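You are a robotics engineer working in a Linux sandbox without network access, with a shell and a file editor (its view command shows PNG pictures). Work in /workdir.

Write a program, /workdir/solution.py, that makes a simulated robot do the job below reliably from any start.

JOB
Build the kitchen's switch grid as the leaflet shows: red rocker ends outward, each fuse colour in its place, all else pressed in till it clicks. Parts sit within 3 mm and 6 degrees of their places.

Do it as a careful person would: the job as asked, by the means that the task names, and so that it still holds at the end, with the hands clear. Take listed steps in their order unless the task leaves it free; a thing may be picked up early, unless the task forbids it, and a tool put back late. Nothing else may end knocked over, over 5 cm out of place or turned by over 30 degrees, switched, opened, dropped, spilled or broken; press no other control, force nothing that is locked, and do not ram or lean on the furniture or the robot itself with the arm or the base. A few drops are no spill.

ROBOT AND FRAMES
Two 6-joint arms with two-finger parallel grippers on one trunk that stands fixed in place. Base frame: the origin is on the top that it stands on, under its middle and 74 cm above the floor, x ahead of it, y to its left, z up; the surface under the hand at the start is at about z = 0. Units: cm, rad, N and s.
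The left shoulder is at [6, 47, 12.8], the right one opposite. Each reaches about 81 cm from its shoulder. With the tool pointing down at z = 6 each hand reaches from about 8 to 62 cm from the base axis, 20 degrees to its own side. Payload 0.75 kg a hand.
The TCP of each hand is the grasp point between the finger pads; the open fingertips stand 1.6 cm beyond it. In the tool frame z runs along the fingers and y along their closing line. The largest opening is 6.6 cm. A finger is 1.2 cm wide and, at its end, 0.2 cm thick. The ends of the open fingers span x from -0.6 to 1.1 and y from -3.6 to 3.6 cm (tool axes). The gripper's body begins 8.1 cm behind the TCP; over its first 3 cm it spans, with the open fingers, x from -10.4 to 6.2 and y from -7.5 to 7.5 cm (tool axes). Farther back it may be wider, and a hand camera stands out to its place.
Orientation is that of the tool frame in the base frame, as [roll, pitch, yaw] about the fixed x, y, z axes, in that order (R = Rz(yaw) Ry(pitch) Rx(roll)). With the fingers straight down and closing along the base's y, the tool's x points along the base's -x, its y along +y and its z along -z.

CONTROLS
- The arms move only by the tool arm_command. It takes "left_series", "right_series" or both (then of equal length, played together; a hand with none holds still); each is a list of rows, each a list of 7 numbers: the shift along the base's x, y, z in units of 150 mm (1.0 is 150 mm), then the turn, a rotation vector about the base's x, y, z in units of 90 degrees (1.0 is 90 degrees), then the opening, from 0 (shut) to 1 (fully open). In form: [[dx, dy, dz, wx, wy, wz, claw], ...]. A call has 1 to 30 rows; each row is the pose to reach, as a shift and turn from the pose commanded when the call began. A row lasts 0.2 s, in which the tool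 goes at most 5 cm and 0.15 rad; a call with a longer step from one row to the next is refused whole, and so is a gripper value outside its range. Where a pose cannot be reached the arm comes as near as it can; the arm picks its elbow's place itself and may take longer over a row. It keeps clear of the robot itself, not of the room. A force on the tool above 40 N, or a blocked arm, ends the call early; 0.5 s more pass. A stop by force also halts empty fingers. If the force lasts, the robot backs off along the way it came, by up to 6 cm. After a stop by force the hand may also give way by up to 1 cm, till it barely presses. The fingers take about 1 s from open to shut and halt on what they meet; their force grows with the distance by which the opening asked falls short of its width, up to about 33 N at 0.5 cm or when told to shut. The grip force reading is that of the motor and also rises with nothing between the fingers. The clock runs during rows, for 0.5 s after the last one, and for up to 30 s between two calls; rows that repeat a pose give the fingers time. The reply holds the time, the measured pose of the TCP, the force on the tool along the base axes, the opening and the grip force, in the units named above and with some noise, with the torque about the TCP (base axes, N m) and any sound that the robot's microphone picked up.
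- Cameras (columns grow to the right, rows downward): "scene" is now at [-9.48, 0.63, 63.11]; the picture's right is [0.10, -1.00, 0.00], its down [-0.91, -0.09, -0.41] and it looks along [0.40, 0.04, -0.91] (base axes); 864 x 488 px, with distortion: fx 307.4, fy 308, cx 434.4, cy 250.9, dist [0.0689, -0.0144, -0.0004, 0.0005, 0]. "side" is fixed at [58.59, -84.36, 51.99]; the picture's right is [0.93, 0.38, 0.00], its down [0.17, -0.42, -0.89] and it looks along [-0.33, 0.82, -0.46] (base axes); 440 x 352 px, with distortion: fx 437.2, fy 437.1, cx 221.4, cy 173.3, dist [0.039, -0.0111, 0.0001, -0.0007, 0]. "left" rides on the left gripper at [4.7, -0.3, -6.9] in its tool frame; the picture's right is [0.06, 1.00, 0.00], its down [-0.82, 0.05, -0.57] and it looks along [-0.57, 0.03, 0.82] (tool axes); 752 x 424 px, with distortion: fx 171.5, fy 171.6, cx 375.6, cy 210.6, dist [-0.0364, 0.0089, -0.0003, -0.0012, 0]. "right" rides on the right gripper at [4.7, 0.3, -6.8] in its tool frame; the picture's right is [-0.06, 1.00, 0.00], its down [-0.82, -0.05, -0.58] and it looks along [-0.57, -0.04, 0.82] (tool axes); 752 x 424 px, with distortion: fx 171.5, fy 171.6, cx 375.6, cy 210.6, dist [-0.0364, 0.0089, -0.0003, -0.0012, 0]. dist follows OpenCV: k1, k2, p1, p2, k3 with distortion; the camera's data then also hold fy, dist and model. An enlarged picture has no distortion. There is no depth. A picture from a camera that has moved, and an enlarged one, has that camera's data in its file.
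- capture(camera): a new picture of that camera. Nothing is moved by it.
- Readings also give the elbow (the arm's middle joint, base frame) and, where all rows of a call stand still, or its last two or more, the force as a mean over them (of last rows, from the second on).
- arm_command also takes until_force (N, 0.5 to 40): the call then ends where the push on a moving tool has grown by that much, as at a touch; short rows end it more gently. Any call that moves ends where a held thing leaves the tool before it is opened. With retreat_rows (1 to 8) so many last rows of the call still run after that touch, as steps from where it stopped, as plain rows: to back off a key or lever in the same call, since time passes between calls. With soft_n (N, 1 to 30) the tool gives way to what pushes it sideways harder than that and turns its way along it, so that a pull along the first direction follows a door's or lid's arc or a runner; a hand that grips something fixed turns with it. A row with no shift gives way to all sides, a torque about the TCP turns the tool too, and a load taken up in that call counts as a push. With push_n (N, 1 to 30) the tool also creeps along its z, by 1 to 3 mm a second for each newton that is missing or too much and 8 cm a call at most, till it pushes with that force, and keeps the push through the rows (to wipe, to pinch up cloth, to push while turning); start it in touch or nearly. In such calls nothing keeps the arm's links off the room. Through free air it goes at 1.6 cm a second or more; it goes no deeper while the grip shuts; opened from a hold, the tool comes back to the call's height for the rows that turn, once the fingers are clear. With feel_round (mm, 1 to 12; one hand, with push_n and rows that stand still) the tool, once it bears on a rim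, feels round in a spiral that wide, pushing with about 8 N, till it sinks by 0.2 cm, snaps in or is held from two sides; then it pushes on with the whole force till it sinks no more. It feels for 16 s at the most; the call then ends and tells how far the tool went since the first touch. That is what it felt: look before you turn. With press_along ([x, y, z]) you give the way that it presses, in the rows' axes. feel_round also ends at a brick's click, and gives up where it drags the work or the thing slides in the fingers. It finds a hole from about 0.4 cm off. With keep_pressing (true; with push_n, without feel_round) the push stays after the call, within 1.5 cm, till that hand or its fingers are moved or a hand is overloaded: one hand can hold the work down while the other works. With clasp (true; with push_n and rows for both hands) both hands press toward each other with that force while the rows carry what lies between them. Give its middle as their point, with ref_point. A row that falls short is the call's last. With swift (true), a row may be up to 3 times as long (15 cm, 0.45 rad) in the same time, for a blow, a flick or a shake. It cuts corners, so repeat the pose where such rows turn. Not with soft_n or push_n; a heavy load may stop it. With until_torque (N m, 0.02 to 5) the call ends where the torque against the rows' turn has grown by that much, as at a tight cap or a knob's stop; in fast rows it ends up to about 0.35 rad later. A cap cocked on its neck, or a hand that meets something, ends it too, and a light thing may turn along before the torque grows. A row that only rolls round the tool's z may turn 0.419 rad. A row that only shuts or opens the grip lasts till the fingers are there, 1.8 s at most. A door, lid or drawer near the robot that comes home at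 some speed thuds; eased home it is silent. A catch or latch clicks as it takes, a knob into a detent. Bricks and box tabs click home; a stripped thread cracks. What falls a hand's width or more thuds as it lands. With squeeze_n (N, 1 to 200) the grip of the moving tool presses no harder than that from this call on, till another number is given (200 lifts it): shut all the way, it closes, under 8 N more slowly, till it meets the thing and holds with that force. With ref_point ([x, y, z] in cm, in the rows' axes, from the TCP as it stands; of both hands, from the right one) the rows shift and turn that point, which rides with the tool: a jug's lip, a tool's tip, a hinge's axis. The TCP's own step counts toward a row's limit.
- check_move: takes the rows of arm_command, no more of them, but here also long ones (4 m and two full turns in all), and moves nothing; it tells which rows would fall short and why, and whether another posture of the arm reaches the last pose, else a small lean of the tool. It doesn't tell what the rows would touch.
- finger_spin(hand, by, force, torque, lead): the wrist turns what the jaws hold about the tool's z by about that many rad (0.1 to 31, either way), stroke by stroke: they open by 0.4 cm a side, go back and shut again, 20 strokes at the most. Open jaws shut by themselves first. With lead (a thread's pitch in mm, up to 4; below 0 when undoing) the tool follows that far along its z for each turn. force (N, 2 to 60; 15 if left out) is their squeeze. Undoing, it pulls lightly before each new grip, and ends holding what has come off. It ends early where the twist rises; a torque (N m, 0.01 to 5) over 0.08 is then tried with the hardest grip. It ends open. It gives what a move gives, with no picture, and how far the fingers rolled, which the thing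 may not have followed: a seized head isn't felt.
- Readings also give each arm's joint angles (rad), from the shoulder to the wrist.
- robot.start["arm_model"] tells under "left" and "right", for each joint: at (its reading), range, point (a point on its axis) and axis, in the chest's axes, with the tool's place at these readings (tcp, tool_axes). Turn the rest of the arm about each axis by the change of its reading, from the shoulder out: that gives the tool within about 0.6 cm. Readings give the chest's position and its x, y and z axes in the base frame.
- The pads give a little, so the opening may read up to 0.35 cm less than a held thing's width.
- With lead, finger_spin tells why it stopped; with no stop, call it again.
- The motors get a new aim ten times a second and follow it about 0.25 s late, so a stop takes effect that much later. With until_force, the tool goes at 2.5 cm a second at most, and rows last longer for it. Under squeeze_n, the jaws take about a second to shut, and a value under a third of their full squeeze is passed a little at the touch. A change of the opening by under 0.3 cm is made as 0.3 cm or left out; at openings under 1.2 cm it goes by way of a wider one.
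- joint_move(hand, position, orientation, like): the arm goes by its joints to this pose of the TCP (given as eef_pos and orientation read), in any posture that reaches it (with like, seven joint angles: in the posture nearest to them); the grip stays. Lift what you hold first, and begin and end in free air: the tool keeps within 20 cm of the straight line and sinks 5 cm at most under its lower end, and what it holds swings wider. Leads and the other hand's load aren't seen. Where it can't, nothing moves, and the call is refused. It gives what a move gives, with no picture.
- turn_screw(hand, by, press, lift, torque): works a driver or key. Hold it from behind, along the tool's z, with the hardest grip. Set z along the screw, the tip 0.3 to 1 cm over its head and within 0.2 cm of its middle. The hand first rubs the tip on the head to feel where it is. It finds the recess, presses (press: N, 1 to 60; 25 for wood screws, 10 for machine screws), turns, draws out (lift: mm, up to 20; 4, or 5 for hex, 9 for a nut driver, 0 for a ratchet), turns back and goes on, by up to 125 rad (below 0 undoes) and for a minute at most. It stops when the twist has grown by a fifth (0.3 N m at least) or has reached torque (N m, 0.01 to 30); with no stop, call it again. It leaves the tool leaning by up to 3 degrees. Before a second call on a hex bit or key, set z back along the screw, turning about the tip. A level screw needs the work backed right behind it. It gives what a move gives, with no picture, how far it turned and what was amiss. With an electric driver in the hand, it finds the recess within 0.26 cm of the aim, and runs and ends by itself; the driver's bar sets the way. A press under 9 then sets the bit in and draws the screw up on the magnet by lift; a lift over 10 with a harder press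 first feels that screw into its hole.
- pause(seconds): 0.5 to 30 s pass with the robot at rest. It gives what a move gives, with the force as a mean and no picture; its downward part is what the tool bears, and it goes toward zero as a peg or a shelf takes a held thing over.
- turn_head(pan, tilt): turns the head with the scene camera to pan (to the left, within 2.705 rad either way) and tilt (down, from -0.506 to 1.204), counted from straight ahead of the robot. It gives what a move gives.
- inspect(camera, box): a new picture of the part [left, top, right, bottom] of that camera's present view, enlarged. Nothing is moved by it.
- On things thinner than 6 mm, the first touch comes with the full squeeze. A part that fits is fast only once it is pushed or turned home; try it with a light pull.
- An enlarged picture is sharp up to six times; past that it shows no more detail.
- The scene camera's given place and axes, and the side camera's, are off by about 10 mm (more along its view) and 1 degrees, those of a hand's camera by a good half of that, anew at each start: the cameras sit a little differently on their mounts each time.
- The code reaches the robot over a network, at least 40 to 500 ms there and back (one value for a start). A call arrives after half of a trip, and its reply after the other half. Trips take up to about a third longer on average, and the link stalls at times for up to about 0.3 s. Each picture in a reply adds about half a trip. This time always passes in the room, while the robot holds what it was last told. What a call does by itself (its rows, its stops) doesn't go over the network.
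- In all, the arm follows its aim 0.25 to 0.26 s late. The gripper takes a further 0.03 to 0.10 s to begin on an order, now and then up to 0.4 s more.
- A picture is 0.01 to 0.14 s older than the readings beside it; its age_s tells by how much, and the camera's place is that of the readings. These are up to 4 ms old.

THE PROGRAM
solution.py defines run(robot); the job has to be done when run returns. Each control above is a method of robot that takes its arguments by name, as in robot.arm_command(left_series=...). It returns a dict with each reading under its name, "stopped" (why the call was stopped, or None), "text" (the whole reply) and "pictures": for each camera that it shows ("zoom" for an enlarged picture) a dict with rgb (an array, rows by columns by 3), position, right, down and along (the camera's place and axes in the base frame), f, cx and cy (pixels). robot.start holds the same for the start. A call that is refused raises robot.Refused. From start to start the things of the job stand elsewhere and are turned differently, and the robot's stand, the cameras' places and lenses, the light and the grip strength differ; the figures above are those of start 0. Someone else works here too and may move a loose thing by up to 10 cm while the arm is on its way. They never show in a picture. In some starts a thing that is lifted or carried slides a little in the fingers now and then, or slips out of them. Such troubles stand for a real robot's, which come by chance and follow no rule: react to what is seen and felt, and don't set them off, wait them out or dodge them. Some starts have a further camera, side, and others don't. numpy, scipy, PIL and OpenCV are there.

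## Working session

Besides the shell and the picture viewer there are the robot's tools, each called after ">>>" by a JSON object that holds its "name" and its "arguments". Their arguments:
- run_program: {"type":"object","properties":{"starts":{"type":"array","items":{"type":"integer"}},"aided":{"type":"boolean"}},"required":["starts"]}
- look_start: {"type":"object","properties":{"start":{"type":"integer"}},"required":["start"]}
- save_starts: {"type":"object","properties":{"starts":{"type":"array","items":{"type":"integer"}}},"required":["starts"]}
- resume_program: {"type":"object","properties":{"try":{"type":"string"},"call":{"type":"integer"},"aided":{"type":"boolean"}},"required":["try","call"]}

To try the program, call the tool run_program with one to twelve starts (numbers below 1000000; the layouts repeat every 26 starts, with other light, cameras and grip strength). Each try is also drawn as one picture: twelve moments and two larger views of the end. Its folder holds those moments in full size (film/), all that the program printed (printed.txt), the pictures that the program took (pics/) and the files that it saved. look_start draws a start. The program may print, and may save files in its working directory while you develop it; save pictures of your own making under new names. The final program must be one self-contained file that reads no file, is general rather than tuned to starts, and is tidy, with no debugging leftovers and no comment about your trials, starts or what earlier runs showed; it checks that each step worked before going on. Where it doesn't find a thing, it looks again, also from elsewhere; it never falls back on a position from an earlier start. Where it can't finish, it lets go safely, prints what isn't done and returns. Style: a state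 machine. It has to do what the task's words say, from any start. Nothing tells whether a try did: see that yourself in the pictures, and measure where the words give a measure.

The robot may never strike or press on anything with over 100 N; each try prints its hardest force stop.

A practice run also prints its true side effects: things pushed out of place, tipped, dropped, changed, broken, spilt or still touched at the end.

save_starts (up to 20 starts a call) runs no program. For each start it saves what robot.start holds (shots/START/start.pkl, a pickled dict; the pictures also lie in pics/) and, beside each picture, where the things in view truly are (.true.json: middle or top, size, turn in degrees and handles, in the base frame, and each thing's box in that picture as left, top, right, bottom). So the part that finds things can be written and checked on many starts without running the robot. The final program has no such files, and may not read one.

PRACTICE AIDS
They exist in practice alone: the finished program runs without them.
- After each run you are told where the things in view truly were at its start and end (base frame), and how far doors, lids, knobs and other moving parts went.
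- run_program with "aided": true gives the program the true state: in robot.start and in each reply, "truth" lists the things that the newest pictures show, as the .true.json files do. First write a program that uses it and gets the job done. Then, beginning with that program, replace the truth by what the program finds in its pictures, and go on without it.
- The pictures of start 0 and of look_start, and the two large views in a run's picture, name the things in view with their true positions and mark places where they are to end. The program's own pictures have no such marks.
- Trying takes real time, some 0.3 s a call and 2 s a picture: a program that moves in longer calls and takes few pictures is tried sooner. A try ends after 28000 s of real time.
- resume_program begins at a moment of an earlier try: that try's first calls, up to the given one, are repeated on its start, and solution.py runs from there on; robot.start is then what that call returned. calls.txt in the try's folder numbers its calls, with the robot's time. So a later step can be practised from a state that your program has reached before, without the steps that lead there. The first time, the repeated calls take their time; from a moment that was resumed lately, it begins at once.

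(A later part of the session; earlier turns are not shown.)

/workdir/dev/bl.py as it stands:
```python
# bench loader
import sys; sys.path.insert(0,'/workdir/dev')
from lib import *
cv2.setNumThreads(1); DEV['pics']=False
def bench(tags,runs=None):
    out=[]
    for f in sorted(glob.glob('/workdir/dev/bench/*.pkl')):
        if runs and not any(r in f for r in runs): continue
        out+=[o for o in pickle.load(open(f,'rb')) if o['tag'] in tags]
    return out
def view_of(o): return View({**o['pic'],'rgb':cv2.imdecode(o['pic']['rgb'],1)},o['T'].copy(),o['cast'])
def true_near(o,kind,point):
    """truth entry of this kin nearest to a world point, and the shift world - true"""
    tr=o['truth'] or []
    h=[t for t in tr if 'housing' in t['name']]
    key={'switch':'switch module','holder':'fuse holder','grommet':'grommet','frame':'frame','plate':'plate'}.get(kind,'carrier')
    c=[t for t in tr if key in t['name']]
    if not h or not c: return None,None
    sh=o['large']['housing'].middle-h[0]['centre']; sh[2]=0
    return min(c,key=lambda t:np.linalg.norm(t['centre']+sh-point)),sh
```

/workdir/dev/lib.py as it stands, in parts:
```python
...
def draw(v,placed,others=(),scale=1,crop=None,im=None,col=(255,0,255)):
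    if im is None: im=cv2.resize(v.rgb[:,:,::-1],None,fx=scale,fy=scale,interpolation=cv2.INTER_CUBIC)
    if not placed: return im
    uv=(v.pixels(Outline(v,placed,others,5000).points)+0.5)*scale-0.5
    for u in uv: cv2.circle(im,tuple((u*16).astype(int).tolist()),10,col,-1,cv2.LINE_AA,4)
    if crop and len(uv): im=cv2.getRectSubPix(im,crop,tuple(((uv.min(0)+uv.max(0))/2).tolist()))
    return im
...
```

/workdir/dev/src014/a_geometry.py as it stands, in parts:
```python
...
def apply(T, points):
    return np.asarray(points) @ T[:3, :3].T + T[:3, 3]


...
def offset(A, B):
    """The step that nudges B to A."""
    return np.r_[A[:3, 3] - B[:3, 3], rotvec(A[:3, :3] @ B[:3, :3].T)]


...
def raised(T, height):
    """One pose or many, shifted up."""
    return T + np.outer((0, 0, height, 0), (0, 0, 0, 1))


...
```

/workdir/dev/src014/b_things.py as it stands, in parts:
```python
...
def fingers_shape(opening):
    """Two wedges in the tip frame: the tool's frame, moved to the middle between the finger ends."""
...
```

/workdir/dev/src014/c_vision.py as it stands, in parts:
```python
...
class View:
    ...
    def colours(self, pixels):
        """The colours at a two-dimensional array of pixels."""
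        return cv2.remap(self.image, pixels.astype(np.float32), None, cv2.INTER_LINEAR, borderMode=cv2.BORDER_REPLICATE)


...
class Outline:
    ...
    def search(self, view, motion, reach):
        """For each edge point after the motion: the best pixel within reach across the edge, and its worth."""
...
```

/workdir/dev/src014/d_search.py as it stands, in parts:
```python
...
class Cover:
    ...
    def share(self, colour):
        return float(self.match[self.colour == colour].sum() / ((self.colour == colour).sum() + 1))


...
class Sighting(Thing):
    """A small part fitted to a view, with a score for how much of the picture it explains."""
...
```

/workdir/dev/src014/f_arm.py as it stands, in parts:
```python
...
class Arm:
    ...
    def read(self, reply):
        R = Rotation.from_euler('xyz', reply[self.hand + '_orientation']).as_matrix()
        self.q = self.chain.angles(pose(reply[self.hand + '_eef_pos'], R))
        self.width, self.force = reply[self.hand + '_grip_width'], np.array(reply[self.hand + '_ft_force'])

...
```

```bash
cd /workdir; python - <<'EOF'
import re,glob,numpy as np
W=[];H=[]
for f in sorted(glob.glob('/workdir/runs/014_*/printed.txt')):
    L=open(f).read().split('\n'); kind=''
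    for i,l in enumerate(L):
        if l.startswith('  PLAN'): kind=l.split()[2]; sl=re.search(r'slant (\S+)',l)[1]
        if l.startswith('    width'):
            v=[float(x) for x in re.findall(r'-?\d+\.?\d*',l)]; W.append((v[0]-v[1],*v[2:5],float(sl)))
        if l.startswith('    housing'):
            v=[float(x) for x in re.findall(r'-?\d+\.?\d*',l)]; H.append((kind,v[0],v[1],np.hypot(v[2],v[3])))
W=np.array(W); print(len(W),np.median(W,0),np.percentile(W,[10,90],axis=0))
for lo,hi in ((-90,-25),(-25,25),(25,90)):
    s=(W[:,4]>lo)&(W[:,4]<=hi); print(lo,hi,s.sum(),np.median(W[s],0),W[s].std(0))
for k in set(h[0] for h in H):
    a=np.array([h[1:] for h in H if h[0]==k]); print(k,len(a),np.percentile(a,[0,5,50,95],axis=0).round(2).T.tolist())
EOF
grep -h -A3 "\] insert" runs/014_start54/printed.txt runs/014_start58/printed.txt | grep -v "^--" | grep -v insert | head -130
```

```text
141 [-0.12  0.4   0.    1.7   0.  ] [[ -0.12  -0.7   -1.1    0.   -23.  ]
 [ -0.06   1.7    1.1    2.8   37.  ]]
-90 -25 14 [ -0.12   0.1    0.55   1.2  -36.5 ] [1.15417786 0.92648116 1.15795827 1.22032114 4.80486573]
-25 25 112 [-0.11  0.45 -0.05  1.8   0.  ] [0.12847116 0.97063017 0.94553023 1.05786919 6.8774752 ]
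25 90 15 [-0.12  0.3  -0.1   1.2  51.  ] [0.891365   1.3313986  1.02206762 1.27094016 6.18241233]
black 9 [[0.47, 0.48, 0.5, 0.56], [194.0, 198.4, 354.0, 389.8], [0.0, 0.0, 0.1, 0.1]]
switch 111 [[0.21, 0.34, 0.47, 0.56], [252.0, 259.5, 310.0, 408.5], [0.0, 0.0, 0.1, 0.25]]
plate 21 [[0.01, 0.02, 0.14, 0.57], [43.0, 43.0, 90.0, 149.0], [0.3, 0.36, 1.32, 2.83]]
holder 32 [[0.34, 0.39, 0.5, 0.56], [167.0, 184.1, 287.0, 385.0], [0.0, 0.0, 0.1, 0.22]]
brown 26 [[0.43, 0.46, 0.52, 0.6], [184.0, 188.0, 246.0, 369.0], [0.0, 0.0, 0.1, 0.14]]
frame 52 [[0.0, 0.0, 0.16, 0.54], [0.0, 0.0, 34.5, 212.35], [0.0, 0.0, 0.31, 0.57]]
red 37 [[0.23, 0.28, 0.52, 0.59], [204.0, 208.8, 225.0, 312.4], [0.0, 0.0, 0.1, 2.03]]
grommet 27 [[0.16, 0.25, 0.49, 0.65], [56.0, 63.1, 237.0, 359.9], [0.0, 0.0, 0.14, 0.63]]
    peck 0 2.0 [ 2.4 -0.8  0.7] [ 1.4 -1.3  9.9]
    peck 0 7.0 [ 2.6 -1.2  0.8] [ 0.   0.3 15.3]
    peck 1 2.0 [ 0.3  0.6 -4. ] [ 0.8 -0.3  2.6]
    peck 0 2.0 [ 1.4 -0.7  1.1] [ 0.2  0.  15.6]
    peck 0 7.0 [ 1.6 -1.   1.1] [ 0.2  2.2 19. ]
    peck 1 2.0 [ 0.3 -0.6  0.8] [-1.4  1.7 13.7]
    peck 0 2.0 [ 0.6  0.6 -6.1] [ 0.3 -1.7  1.7]
[114 172s cpu49] push_home
    push 7 [ 1.1  0.8  1.5  0.1 -0.1 -0.1] [ 1.4 -3.  16. ] 2.03
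    peck 0 2.0 [ 1.   1.2 -8.6] [ 2.6 -8.1  1. ]
[162 233s cpu58] push_home
    push 7 [ 1.  -0.4  5.7 -0.7 -0.3  0.1] [ 0.8  0.8 17.4] 3.29
    peck 0 2.0 [-1.5  1.7 -1.7] [-3.6  8.6  8.6]
    peck 0 7.0 [-1.2  1.5 -1.8] [ 0.7 -0.9 19.1]
    peck 1 2.0 [ 0.4 -0.  -9. ] [ 1.3 -2.2  4.1]
    peck 0 2.0 [-0.4  0.6 -6. ] [ 0.9 -0.3  6.9]
[236 327s cpu70] push_home
    push 7 [-4.5 -9.2 11.  -2.3 -0.3  0.1] [-0.5 -7.8 19.1] 3.29
    peck 0 2.0 [ 0.6  0.3 -6.8] [-0.3  2.2  1. ]
[593 745s cpu158] push_home
    push 7 [ 0.6 -0.3  7.2 -0.3 -0.4 -0.1] [ 0.2  0.3 22.6] 3.29
    peck 0 2.0 [ 1.5  1.2 -2.5] [-2.7  6.   7.7]
    peck 0 7.0 [ 1.5  1.3 -2.5] [-2.8  7.2 14.2]
    peck 1 2.0 [-0.3 -0.1 -7.3] [ 2.3 -2.2  2.4]
    peck 0 2.0 [ 0.8 -0.5 -6.3] [4.1 8.5 1.8]
[680 877s cpu184] push_home
    push 7 [ 0.1  0.1  4.1  0.6 -0.4 -0. ] [ 1.7  2.7 17. ] 2.45
    peck 0 2.0 [ 0.8 -0.1 -6.1] [0.3 1.8 2.7]
[696 894s cpu186] push_home
    push 7 [ 0.7  0.1  2.6  0.2 -0.  -0.2] [ 0.6  1.9 16.3] 2.45
    peck 0 2.0 [ 1.2 -2.3 -0.5] [1.4 2.8 9.6]
    peck 0 7.0 [ 1.1 -2.1 -0.6] [-1.3 -5.3 17.3]
    peck 1 2.0 [ 0.4  0.3 -6.7] [2.6 2.6 3.3]
    peck 0 2.0 [ 0.5 -0.2 -4.9] [1.3 3.1 1.3]
[747 959s cpu193] push_home
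    push 7 [ 0.1  0.2  0.5  0.3 -0.1  0.1] [ 1.4  4.5 15. ] 2.45
    peck 0 2.0 [-1.1  1.4 -1.8] [ 1.5  4.  10.2]
    peck 0 7.0 [-1.3  1.6 -1.9] [ 0.1  1.8 16.5]
    peck 1 2.0 [ 0.4 -0.1 -6.6] [0.8 2.1 2.5]
    peck 0 2.0 [ 1.  -0.2 -8. ] [3.5 7.7 1.2]
[823 1050s cpu201] push_home
    push 7 [ 0.8 -0.9  0.2 -0.1 -0.1  0.1] [ 0.7  2.3 16.5] 1.89
    peck 0 2.0 [ 0.9 -1.9 -2.5] [ 0.5  1.3 11.9]
    peck 0 7.0 [ 0.9 -1.8 -2.6] [ 0.9  2.3 16.1]
    peck 1 2.0 [ 0.4  1.  -2.1] [0.7 0.9 2.5]
    peck 0 2.0 [ 0.4 -0.4 -7.1] [3.2 7.7 0.9]
[986 1283s cpu227] push_home
    push 7 [-0.1 -0.5 -1.  -0.1 -0.  -0.2] [ 0.8  1.5 13.7] 1.89
    peck 0 2.0 [-0.1 -1.8 -1.9] [-2.9 -7.5  7.1]
    peck 0 7.0 [-0.1 -1.6 -2. ] [-1.8 -5.9 13. ]
    peck 1 2.0 [ 0.3 -0.  -6.3] [1.7 1.6 2.5]
    peck 0 2.0 [ 0.5  0.7 -3.9] [2.1 2.  1.6]
[1063 1369s cpu238] push_home
    push 7 [ 0.8 -0.2 -1.3 -0.2  0.2  0.1] [-1.8 -1.2 12.3] 1.89
    peck 0 2.0 [ 0.8 -0.3 -3.7] [-1.5 -4.1  3.4]
[1086 1397s cpu243] push_home
    push 7 [-0.5 -0.6 -0.2 -0.2 -0.1  0.1] [ 2.1  3.4 14.4] 1.89
    peck 0 2.0 [0.7 1.9 0.6] [ 1.  -0.6 10.9]
    peck 0 7.0 [0.9 1.7 0.7] [-4.   7.4 18.6]
    peck 1 2.0 [-2.  -2.6  0.7] [ 1.2 -4.2 11. ]
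    peck 0 2.0 [ 0.6 -1.2  0.9] [ 2.1 -3.9  8.3]
    peck 0 7.0 [ 1.  -1.5  0.8] [-3.8  6.9 16.7]
    peck 1 2.0 [ 0.4  0.5 -3.7] [ 2.3 -5.1  5. ]
    peck 0 2.0 [-1.9  0.3 -0. ] [-4.   4.4  8.8]
    peck 0 7.0 [-1.5  0.1 -0.1] [-0.9  1.4 19.5]
    peck 1 2.0 [ 2.5 -1.7 -0.1] [ 0.7 -2.7 12.4]
    peck 0 2.0 [-0.3  0.8 -9.6] [ 1.2 -1.1  2.5]
[128 169s cpu38] push_home
    push 7 [-0.1  0.2  1.3  0.   0.1  0.1] [ 1.  -2.5 14.5] 2.04
    peck 0 2.0 [-1.8 -1.4 -1.3] [ 1.7 -3.5  8.1]
    peck 0 7.0 [-1.4 -2.1 -1.7] [ 2.3 -3.7 15.1]
    peck 1 2.0 [ 0.5  0.1 -7.1] [ 3.2 -7.   1.1]
    peck 0 2.0 [ 0.4  3.2 -1.2] [ 1.9 -2.3  9.6]
    peck 1 2.0 [-0.5  0.8 -6.2] [ 2.2 -4.4  2.1]
[200 259s cpu49] push_home
    peck 0 2.0 [ 0.6  2.7 -1. ] [-4.7  8.6  1.5]
    peck 1 2.0 [ 0.6 -0.4 -2.8] [0.9 1.  9.7]
    peck 1 7.0 [ 0.3  0.3 -7.8] [1.6 0.4 2.4]
    peck 0 2.0 [ 1.  -1.2 -6.2] [2.1 1.5 1.3]
[278 356s cpu58] push_home
    push 7 [ 0.7 -0.9  6.3  0.2 -0.3 -0. ] [-0.6 -0.5 19.2] 3.28
    peck 0 2.0 [  0.5   0.4 -11.3] [8.4 7.9 1.8]
[296 375s cpu61] push_home
    push 7 [ 0.6  0.1  4.3  0.7 -0.8  0.1] [ 3.4  3.  15.8] 2.44
    peck 0 2.0 [ 1.5  0.  -0. ] [ 0.3 -0.6  7.5]
    peck 0 7.0 [ 1.6 -0.  -0.3] [ 2.3  2.7 12.2]
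    peck 1 2.0 [ 1.4 -3.1 -2.3] [ 2.1 -1.1  6.9]
    peck 0 2.0 [ 0.5 -0.4  0.6] [2.2 0.8 8.5]
    peck 0 7.0 [ 0.7 -0.7  0.4] [-0.4 -2.9 15.2]
    peck 1 2.0 [ 1.1 -2.2 -3.4] [1.5 0.  7.1]
    peck 0 2.0 [ 0.3 -0.9 -5. ] [1.2 3.  1.9]
[343 442s cpu66] push_home
    push 7 [ 0.7 -0.8  4.   0.1  0.  -0.1] [ 1.8  1.9 16.2] 2.44
    peck 0 2.0 [ 0.6 -1.3 -5.6] [0.7 1.  2.6]
[360 462s cpu69] push_home
    push 7 [ 0.7 -1.2  3.5  0.3  0.1 -0.3] [ 2.4  0.9 16.9] 2.44
    peck 0 2.0 [  0.8   1.3 -12. ] [ 8.6 11.9  3.4]
[379 481s cpu71] push_home
    push 7 [ 0.4  1.  -0.8 -0.  -0.1 -0. ] [ 3.3  6.  10.8] 1.88
    peck 0 2.0 [ 2.1  0.1 -2.7] [4.7 4.7 7.8]
    peck 0 7.0 [ 2.1 -0.  -2.8] [ 3.6  4.2 12.8]
    peck 1 2.0 [-0.2 -0.1 -5.1] [3.9 3.1 2.2]
    peck 0 2.0 [ 1.2 -2.4 -2.5] [-1.5 -2.4  8.3]
    peck 0 7.0 [ 1.4 -2.3 -2.7] [ 0.9  0.4 16.1]
    peck 1 2.0 [ 0.7  0.4 -6.8] [ 0.5 -0.4  1.5]
    peck 0 2.0 [ 0.9 -2.2 -2.2] [ 2.5  2.2 11.2]
    peck 0 7.0 [ 0.8 -2.2 -2.4] [-3.7 -5.7  7.8]
    peck 1 2.0 [-0.  -0.5 -7.8] [1.9 2.7 2. ]
    peck 0 2.0 [ 0.3 -0.2 -5.6] [4.7 6.4 1.4]
[526 640s cpu85] push_home
    push 7 [ 0.  -1.  -1.9 -0.1 -0.1  0.1] [ 5.   6.3 12.3] 1.88
    peck 0 2.0 [-1.4  0.3 -2.8] [6.4 7.2 6.1]
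    peck 0 7.0 [-1.4  0.2 -2.8] [ 2.2  3.7 13.8]
    peck 1 2.0 [ 2.2 -1.2 -3. ] [4.6 5.2 7.4]
    peck 0 2.0 [-2.4 -2.1 -3.2] [4.6 4.4 6.7]
[572 686s cpu93] push_home
    push 7 [ 0.9  0.1 21.6  1.3 -0.8 -0.3] [-1.6 -3.8 27.9] 1.96
    peck 0 2.0 [  0.4  -0.6 -11.8] [6.5 6.5 1.6]
[599 714s cpu99] push_home
    push 7 [-0.3 -0.7 -0.9  0.1 -0.3  0.1] [ 2.4  1.6 11.3] 1.88
    peck 0 2.0 [ 0.2 -0.7 -6.7] [1.7 1.8 0.7]
[625 741s cpu102] push_home
    push 7 [-0.4 -1.2 -1.5  0.2 -0.   0. ] [ 3.5  5.5 13.7] 1.88
```

```bash
cd /workdir/dev; cat > q1.py <<'EOF'
from bl import *
B=bench(['seat']); ims=[]
for o in B:
    v=view_of(o); seat=o['seat']; kind=seat.kind; goal=o['goal']; tip=o['tip']
    others=[(fingers_shape(round(o['width'],2)),tip),*o['large'].values(),*o['seated']]
    t,sh=true_near(o,kind,apply(goal,SHAPES[kind].middle))
    s='%s %4d %-10s w%.1f '%(o['run'][-2:],o['call'],kind,o['width'])+('true dz %4.1f tilt %2d'%(10*(t['centre'][2]-apply(goal,SHAPES[kind].middle)[2]),t['tilt']) if t else ' '*20)
    for h in (0,0.4,0.9,2.7):
        p=Sighting(v,kind,raised(goal,h),others,0.3,(0.15,0.15,0.2,0.02,0.02,0.03)); st=offset(p.T,goal)
        s+=' | %4.1f %4.1f s%.2f c%.2f sc%.1f'%(10*np.hypot(*st[:2]),10*st[2],p.fit.support,p.cover.share(SHAPES[kind].colours[-2 if kind in FUSES else 0]),p.score)
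    print(s)
    if kind in FUSES or kind=='plate': ims.append(draw(v,[(SHAPES[kind],goal)],others,1,(376,300) if kind in FUSES else None))
ims=[cv2.resize(i,(376,300)) for i in ims][::2][:16]
while len(ims)%4: ims.append(ims[0]*0)
cv2.imwrite('/workdir/v/a.png',np.vstack([np.hstack(ims[i:i+4]) for i in range(0,len(ims),4)]))
EOF
OMP_NUM_THREADS=1 python q1.py
```

```text
54  242 switch     w4.0 true dz 15.2 tilt 50 |  0.2  0.0 s0.10 c0.00 sc3.4 |  0.8  4.2 s0.12 c0.00 sc3.4 |  0.3  9.8 s0.11 c0.00 sc2.8 |  1.7 25.9 s0.25 c0.00 sc3.2
54  794 brown fuse w2.6 true dz  2.2 tilt  0 |  0.2 -0.6 s0.39 c0.76 sc3.1 |  0.6  3.6 s0.25 c0.70 sc2.3 |  0.8  9.2 s0.19 c0.54 sc1.1 |  1.2 26.8 s0.14 c0.31 sc-1.1
54  802 brown fuse w4.0 true dz  2.2 tilt  0 |  0.6 -0.4 s0.40 c0.76 sc3.0 |  0.8  3.0 s0.29 c0.71 sc2.5 |  0.4  9.2 s0.22 c0.56 sc1.3 |  0.5 27.3 s0.17 c0.30 sc-1.1
54  812 brown fuse w4.0 true dz  2.2 tilt  0 |  0.2 -0.6 s0.41 c0.64 sc0.2 |  0.6  3.7 s0.33 c0.61 sc1.1 |  0.4  8.9 s0.20 c0.56 sc0.5 |  0.8 27.0 s0.12 c0.26 sc-1.9
54  828 brown fuse w2.6 true dz  2.1 tilt  0 |  0.1 -0.7 s0.47 c0.78 sc3.5 |  1.3  3.1 s0.33 c0.73 sc2.7 |  0.4  9.3 s0.21 c0.53 sc1.2 |  0.9 27.6 s0.13 c0.26 sc-1.7
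54  836 brown fuse w4.0 true dz  2.1 tilt  0 |  0.2 -0.5 s0.44 c0.78 sc3.2 |  0.8  3.1 s0.35 c0.74 sc2.8 |  0.4  9.0 s0.21 c0.56 sc1.4 |  1.0 27.2 s0.16 c0.31 sc-1.0
54  844 brown fuse w4.0 true dz  2.1 tilt  0 |  0.3 -0.5 s0.41 c0.34 sc0.0 |  0.7  3.2 s0.31 c0.72 sc1.7 |  0.3  8.8 s0.17 c0.60 sc0.6 |  0.4 26.7 s0.12 c0.30 sc-1.6
54  975 red fuse   w2.6 true dz  2.1 tilt  0 |  0.5  0.1 s0.19 c0.84 sc3.8 |  0.6  3.6 s0.16 c0.80 sc3.4 |  1.1  9.0 s0.15 c0.64 sc2.4 |  0.3 26.6 s0.05 c0.40 sc-0.1
54  991 red fuse   w2.6 true dz  2.2 tilt  0 |  0.5 -0.0 s0.20 c0.82 sc3.6 |  0.6  3.8 s0.16 c0.78 sc3.2 |  0.8  9.0 s0.12 c0.64 sc2.3 |  0.3 26.9 s0.04 c0.40 sc-0.0
54  999 red fuse   w4.0 true dz  2.2 tilt  0 |  0.3 -0.1 s0.20 c0.85 sc3.8 |  0.2  4.0 s0.09 c0.75 sc2.9 |  1.0  8.7 s0.18 c0.65 sc2.5 |  0.8 26.6 s0.10 c0.40 sc0.1
54 1025 red fuse   w2.6 true dz  2.2 tilt  0 |  1.1 -0.9 s0.27 c0.88 sc4.2 |  0.6  3.9 s0.12 c0.69 sc2.6 |  0.5  8.7 s0.12 c0.58 sc1.7 |  0.3 26.9 s0.06 c0.33 sc-1.2
54 1034 red fuse   w4.0 true dz  2.2 tilt  0 |  1.0 -0.4 s0.23 c0.85 sc3.9 |  0.1  3.9 s0.14 c0.72 sc2.8 |  0.7  8.8 s0.11 c0.62 sc2.0 |  1.0 26.6 s0.10 c0.40 sc0.2
54 1071 red fuse   w2.6 true dz  2.1 tilt  0 |  0.5  0.2 s0.25 c0.84 sc1.8 |  0.5  3.6 s0.17 c0.80 sc1.7 |  0.9  8.6 s0.25 c0.69 sc1.5 |  0.1 26.7 s0.05 c0.35 sc-1.3
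54 1092 black fuse w2.6 true dz  2.1 tilt  0 |  0.6 -0.8 s0.52 c0.90 sc4.1 |  0.1  3.7 s0.28 c0.87 sc3.0 |  0.2  8.9 s0.23 c0.86 sc2.7 |  0.9 27.1 s0.25 c0.59 sc0.8
54 1102 black fuse w4.0 true dz  2.1 tilt  0 |  1.1 -1.3 s0.63 c0.88 sc4.2 |  0.2  3.8 s0.35 c0.84 sc3.1 |  0.3  8.9 s0.22 c0.82 sc2.5 |  0.6 27.0 s0.19 c0.80 sc2.2
54 1111 black fuse w4.0 true dz  2.1 tilt  0 |  0.4 -0.3 s0.56 c0.96 sc0.6 |  0.2  3.7 s0.41 c0.84 sc2.5 |  0.6  8.7 s0.38 c0.83 sc2.3 |  0.8 26.8 s0.20 c0.79 sc1.6
54 1129 plate      w3.7                      |  1.6 -0.8 s0.33 c0.98 sc121.0 |  2.4  4.2 s0.36 c0.96 sc120.7 |  0.7  9.0 s0.16 c0.91 sc89.9 |  1.4 27.0 s0.12 c0.65 sc21.4
58   53 grommet    w3.1 true dz  2.6 tilt  0 |  0.3 -0.1 s0.02 c0.60 sc0.2 |  0.2  4.1 s0.04 c0.64 sc0.8 |  0.2  8.9 s0.07 c0.65 sc1.2 |  0.2 26.9 s0.13 c0.63 sc1.6
58  386 black fuse w2.6 true dz  2.2 tilt  0 |  0.8 -0.8 s0.66 c0.88 sc4.2 |  1.1  3.1 s0.45 c0.86 sc3.4 |  0.2  8.6 s0.25 c0.86 sc2.9 |  0.7 26.8 s0.15 c0.52 sc-0.4
58  396 black fuse w4.0 true dz  2.2 tilt  0 |  0.8 -1.0 s0.68 c0.89 sc4.3 |  1.1  3.1 s0.44 c0.86 sc3.3 |  0.2  8.9 s0.22 c0.85 sc2.5 |  0.8 27.5 s0.23 c0.54 sc0.2
58  406 black fuse w3.9 true dz  2.2 tilt  0 |  0.2 -0.6 s0.61 c0.00 sc0.0 |  0.4  3.5 s0.36 c0.86 sc2.4 |  0.5  9.3 s0.26 c0.83 sc2.0 |  0.7 26.4 s0.11 c0.64 sc0.3
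58  427 red fuse   w2.6 true dz  2.2 tilt  0 |  0.9  0.3 s0.28 c0.80 sc3.8 |  1.1  3.5 s0.20 c0.76 sc3.3 |  1.2  9.3 s0.13 c0.60 sc2.0 |  0.7 26.9 s0.09 c0.35 sc-0.6
58  435 red fuse   w4.0 true dz  2.2 tilt  0 |  0.9  0.0 s0.18 c0.78 sc3.3 |  1.1  3.5 s0.19 c0.75 sc3.2 |  0.4  9.2 s0.08 c0.64 sc2.2 |  0.8 27.1 s0.11 c0.38 sc-0.1
58  445 red fuse   w4.0 true dz  2.2 tilt  0 |  0.8 -0.0 s0.18 c0.77 sc3.2 |  1.2  3.7 s0.18 c0.76 sc3.2 |  1.0  8.8 s0.16 c0.67 sc2.6 |  0.6 27.1 s0.10 c0.40 sc0.1
58  467 brown fuse w2.6 true dz  2.2 tilt  0 |  0.7 -0.2 s0.45 c0.11 sc-0.1 |  1.0  3.5 s0.34 c0.63 sc1.3 |  1.1  8.7 s0.17 c0.55 sc0.5 |  0.4 26.8 s0.09 c0.26 sc-1.3
58  493 brown fuse w2.6 true dz  2.2 tilt  0 |  0.7 -0.1 s0.45 c0.70 sc2.8 |  1.4  2.6 s0.37 c0.66 sc2.3 |  0.3  9.3 s0.10 c0.47 sc0.2 |  0.4 27.1 s0.11 c0.24 sc-2.1
58  503 brown fuse w4.0 true dz  2.2 tilt  0 |  1.0 -0.2 s0.31 c0.68 sc2.1 |  1.6  4.1 s0.34 c0.64 sc2.0 |  1.5  8.9 s0.30 c0.58 sc1.6 |  1.0 27.2 s0.21 c0.39 sc0.1
58  511 brown fuse w4.0 true dz  2.2 tilt  0 |  0.7 -0.0 s0.57 c0.74 sc0.6 |  0.8  3.8 s0.36 c0.64 sc1.4 |  1.2  9.0 s0.15 c0.59 sc0.5 |  0.1 26.9 s0.03 c0.36 sc-1.2
58  605 red fuse   w2.6 true dz  2.2 tilt  0 |  1.1 -0.2 s0.36 c0.80 sc4.1 |  1.3  2.9 s0.23 c0.75 sc3.3 |  0.1  9.1 s0.09 c0.58 sc1.7 |  0.6 27.6 s0.11 c0.32 sc-0.8
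58  613 red fuse   w3.9 true dz  2.2 tilt  0 |  1.1  0.1 s0.10 c0.77 sc2.9 |  0.8  3.8 s0.08 c0.72 sc2.6 |  0.4  9.2 s0.09 c0.64 sc2.1 |  0.3 27.3 s0.11 c0.40 sc0.3
58  631 red fuse   w2.6 true dz  2.2 tilt  0 |  1.1 -0.4 s0.26 c0.79 sc3.7 |  1.9  3.1 s0.29 c0.74 sc3.6 |  0.2  9.0 s0.12 c0.60 sc2.0 |  0.5 27.2 s0.12 c0.35 sc-0.3
58  640 red fuse   w4.0 true dz  2.2 tilt  0 |  0.3  0.0 s0.20 c0.75 sc1.6 |  0.2  4.0 s0.04 c0.71 sc0.9 |  1.0  8.8 s0.18 c0.62 sc1.1 |  0.4 27.0 s0.05 c0.34 sc-1.1
58  666 plate      w3.7                      |  0.2 -0.0 s0.05 c0.85 sc66.5 |  0.1  3.9 s0.05 c0.84 sc66.5 |  0.2 10.0 s0.08 c0.83 sc66.5 |  0.3 26.9 s0.03 c0.73 sc36.0
60   60 grommet    w3.1 true dz  2.0 tilt  0 |  0.6  1.2 s0.51 c0.99 sc6.7 |  0.1  2.6 s0.50 c0.99 sc6.7 |  1.4  7.4 s0.31 c0.95 sc5.4 |  0.6 27.1 s0.05 c0.50 sc-0.5
60  215 frame      w2.8 true dz  6.8 tilt  5 |  0.5  1.5 s0.24 c0.98 sc119.1 |  0.5  3.4 s0.30 c0.98 sc126.6 |  0.7  8.2 s0.26 c0.96 sc118.9 |  0.9 27.1 s0.07 c0.82 sc73.7
60  224 frame      w4.0 true dz  6.8 tilt  5 |  0.4  1.9 s0.17 c0.98 sc127.1 |  0.4  4.7 s0.19 c0.97 sc129.6 |  0.5  6.9 s0.21 c0.97 sc130.6 |  1.1 27.9 s0.10 c0.68 sc45.7
64  641 red fuse   w2.6 true dz  2.2 tilt  0 |  0.9 -0.2 s0.16 c0.79 sc3.3 |  0.7  3.7 s0.07 c0.75 sc2.8 |  0.4  9.2 s0.08 c0.58 sc1.8 |  0.9 27.5 s0.12 c0.33 sc-0.6
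64  659 black fuse w2.6 true dz  2.2 tilt  0 |  0.7 -0.8 s0.63 c0.83 sc3.9 |  1.0  3.4 s0.42 c0.83 sc3.4 |  0.7  9.3 s0.20 c0.80 sc2.7 |  0.9 27.5 s0.25 c0.57 sc1.2
64  667 black fuse w4.0 true dz  2.2 tilt  0 |  0.9 -0.4 s0.59 c0.84 sc3.9 |  0.8  3.4 s0.44 c0.83 sc3.3 |  0.9  9.6 s0.28 c0.80 sc3.0 |  0.9 27.6 s0.29 c0.57 sc1.4
64  675 black fuse w4.0 true dz  2.2 tilt  0 |  0.8  0.4 s0.49 c0.82 sc2.5 |  0.5  4.0 s0.32 c0.84 sc2.5 |  0.4  8.4 s0.29 c0.81 sc2.4 |  0.7 27.8 s0.15 c0.52 sc0.1
64  760 brown fuse w2.6 true dz  2.1 tilt  0 |  0.7 -0.3 s0.36 c0.56 sc1.6 |  1.5  2.6 s0.29 c0.54 sc1.2 |  0.8  9.2 s0.14 c0.43 sc-0.1 |  0.6 26.9 s0.17 c0.26 sc-1.6
64  768 brown fuse w4.0 true dz  2.1 tilt  0 |  0.6 -0.3 s0.37 c0.57 sc1.6 |  1.4  2.8 s0.32 c0.55 sc1.3 |  0.9  9.2 s0.18 c0.44 sc0.1 |  0.5 27.0 s0.17 c0.27 sc-1.5
64  776 brown fuse w4.0 true dz  2.1 tilt  0 |  0.4 -0.2 s0.37 c0.17 sc-0.1 |  1.2  2.8 s0.33 c0.54 sc0.9 |  0.7  9.0 s0.16 c0.47 sc-0.3 |  1.2 27.2 s0.13 c0.24 sc-2.1
```

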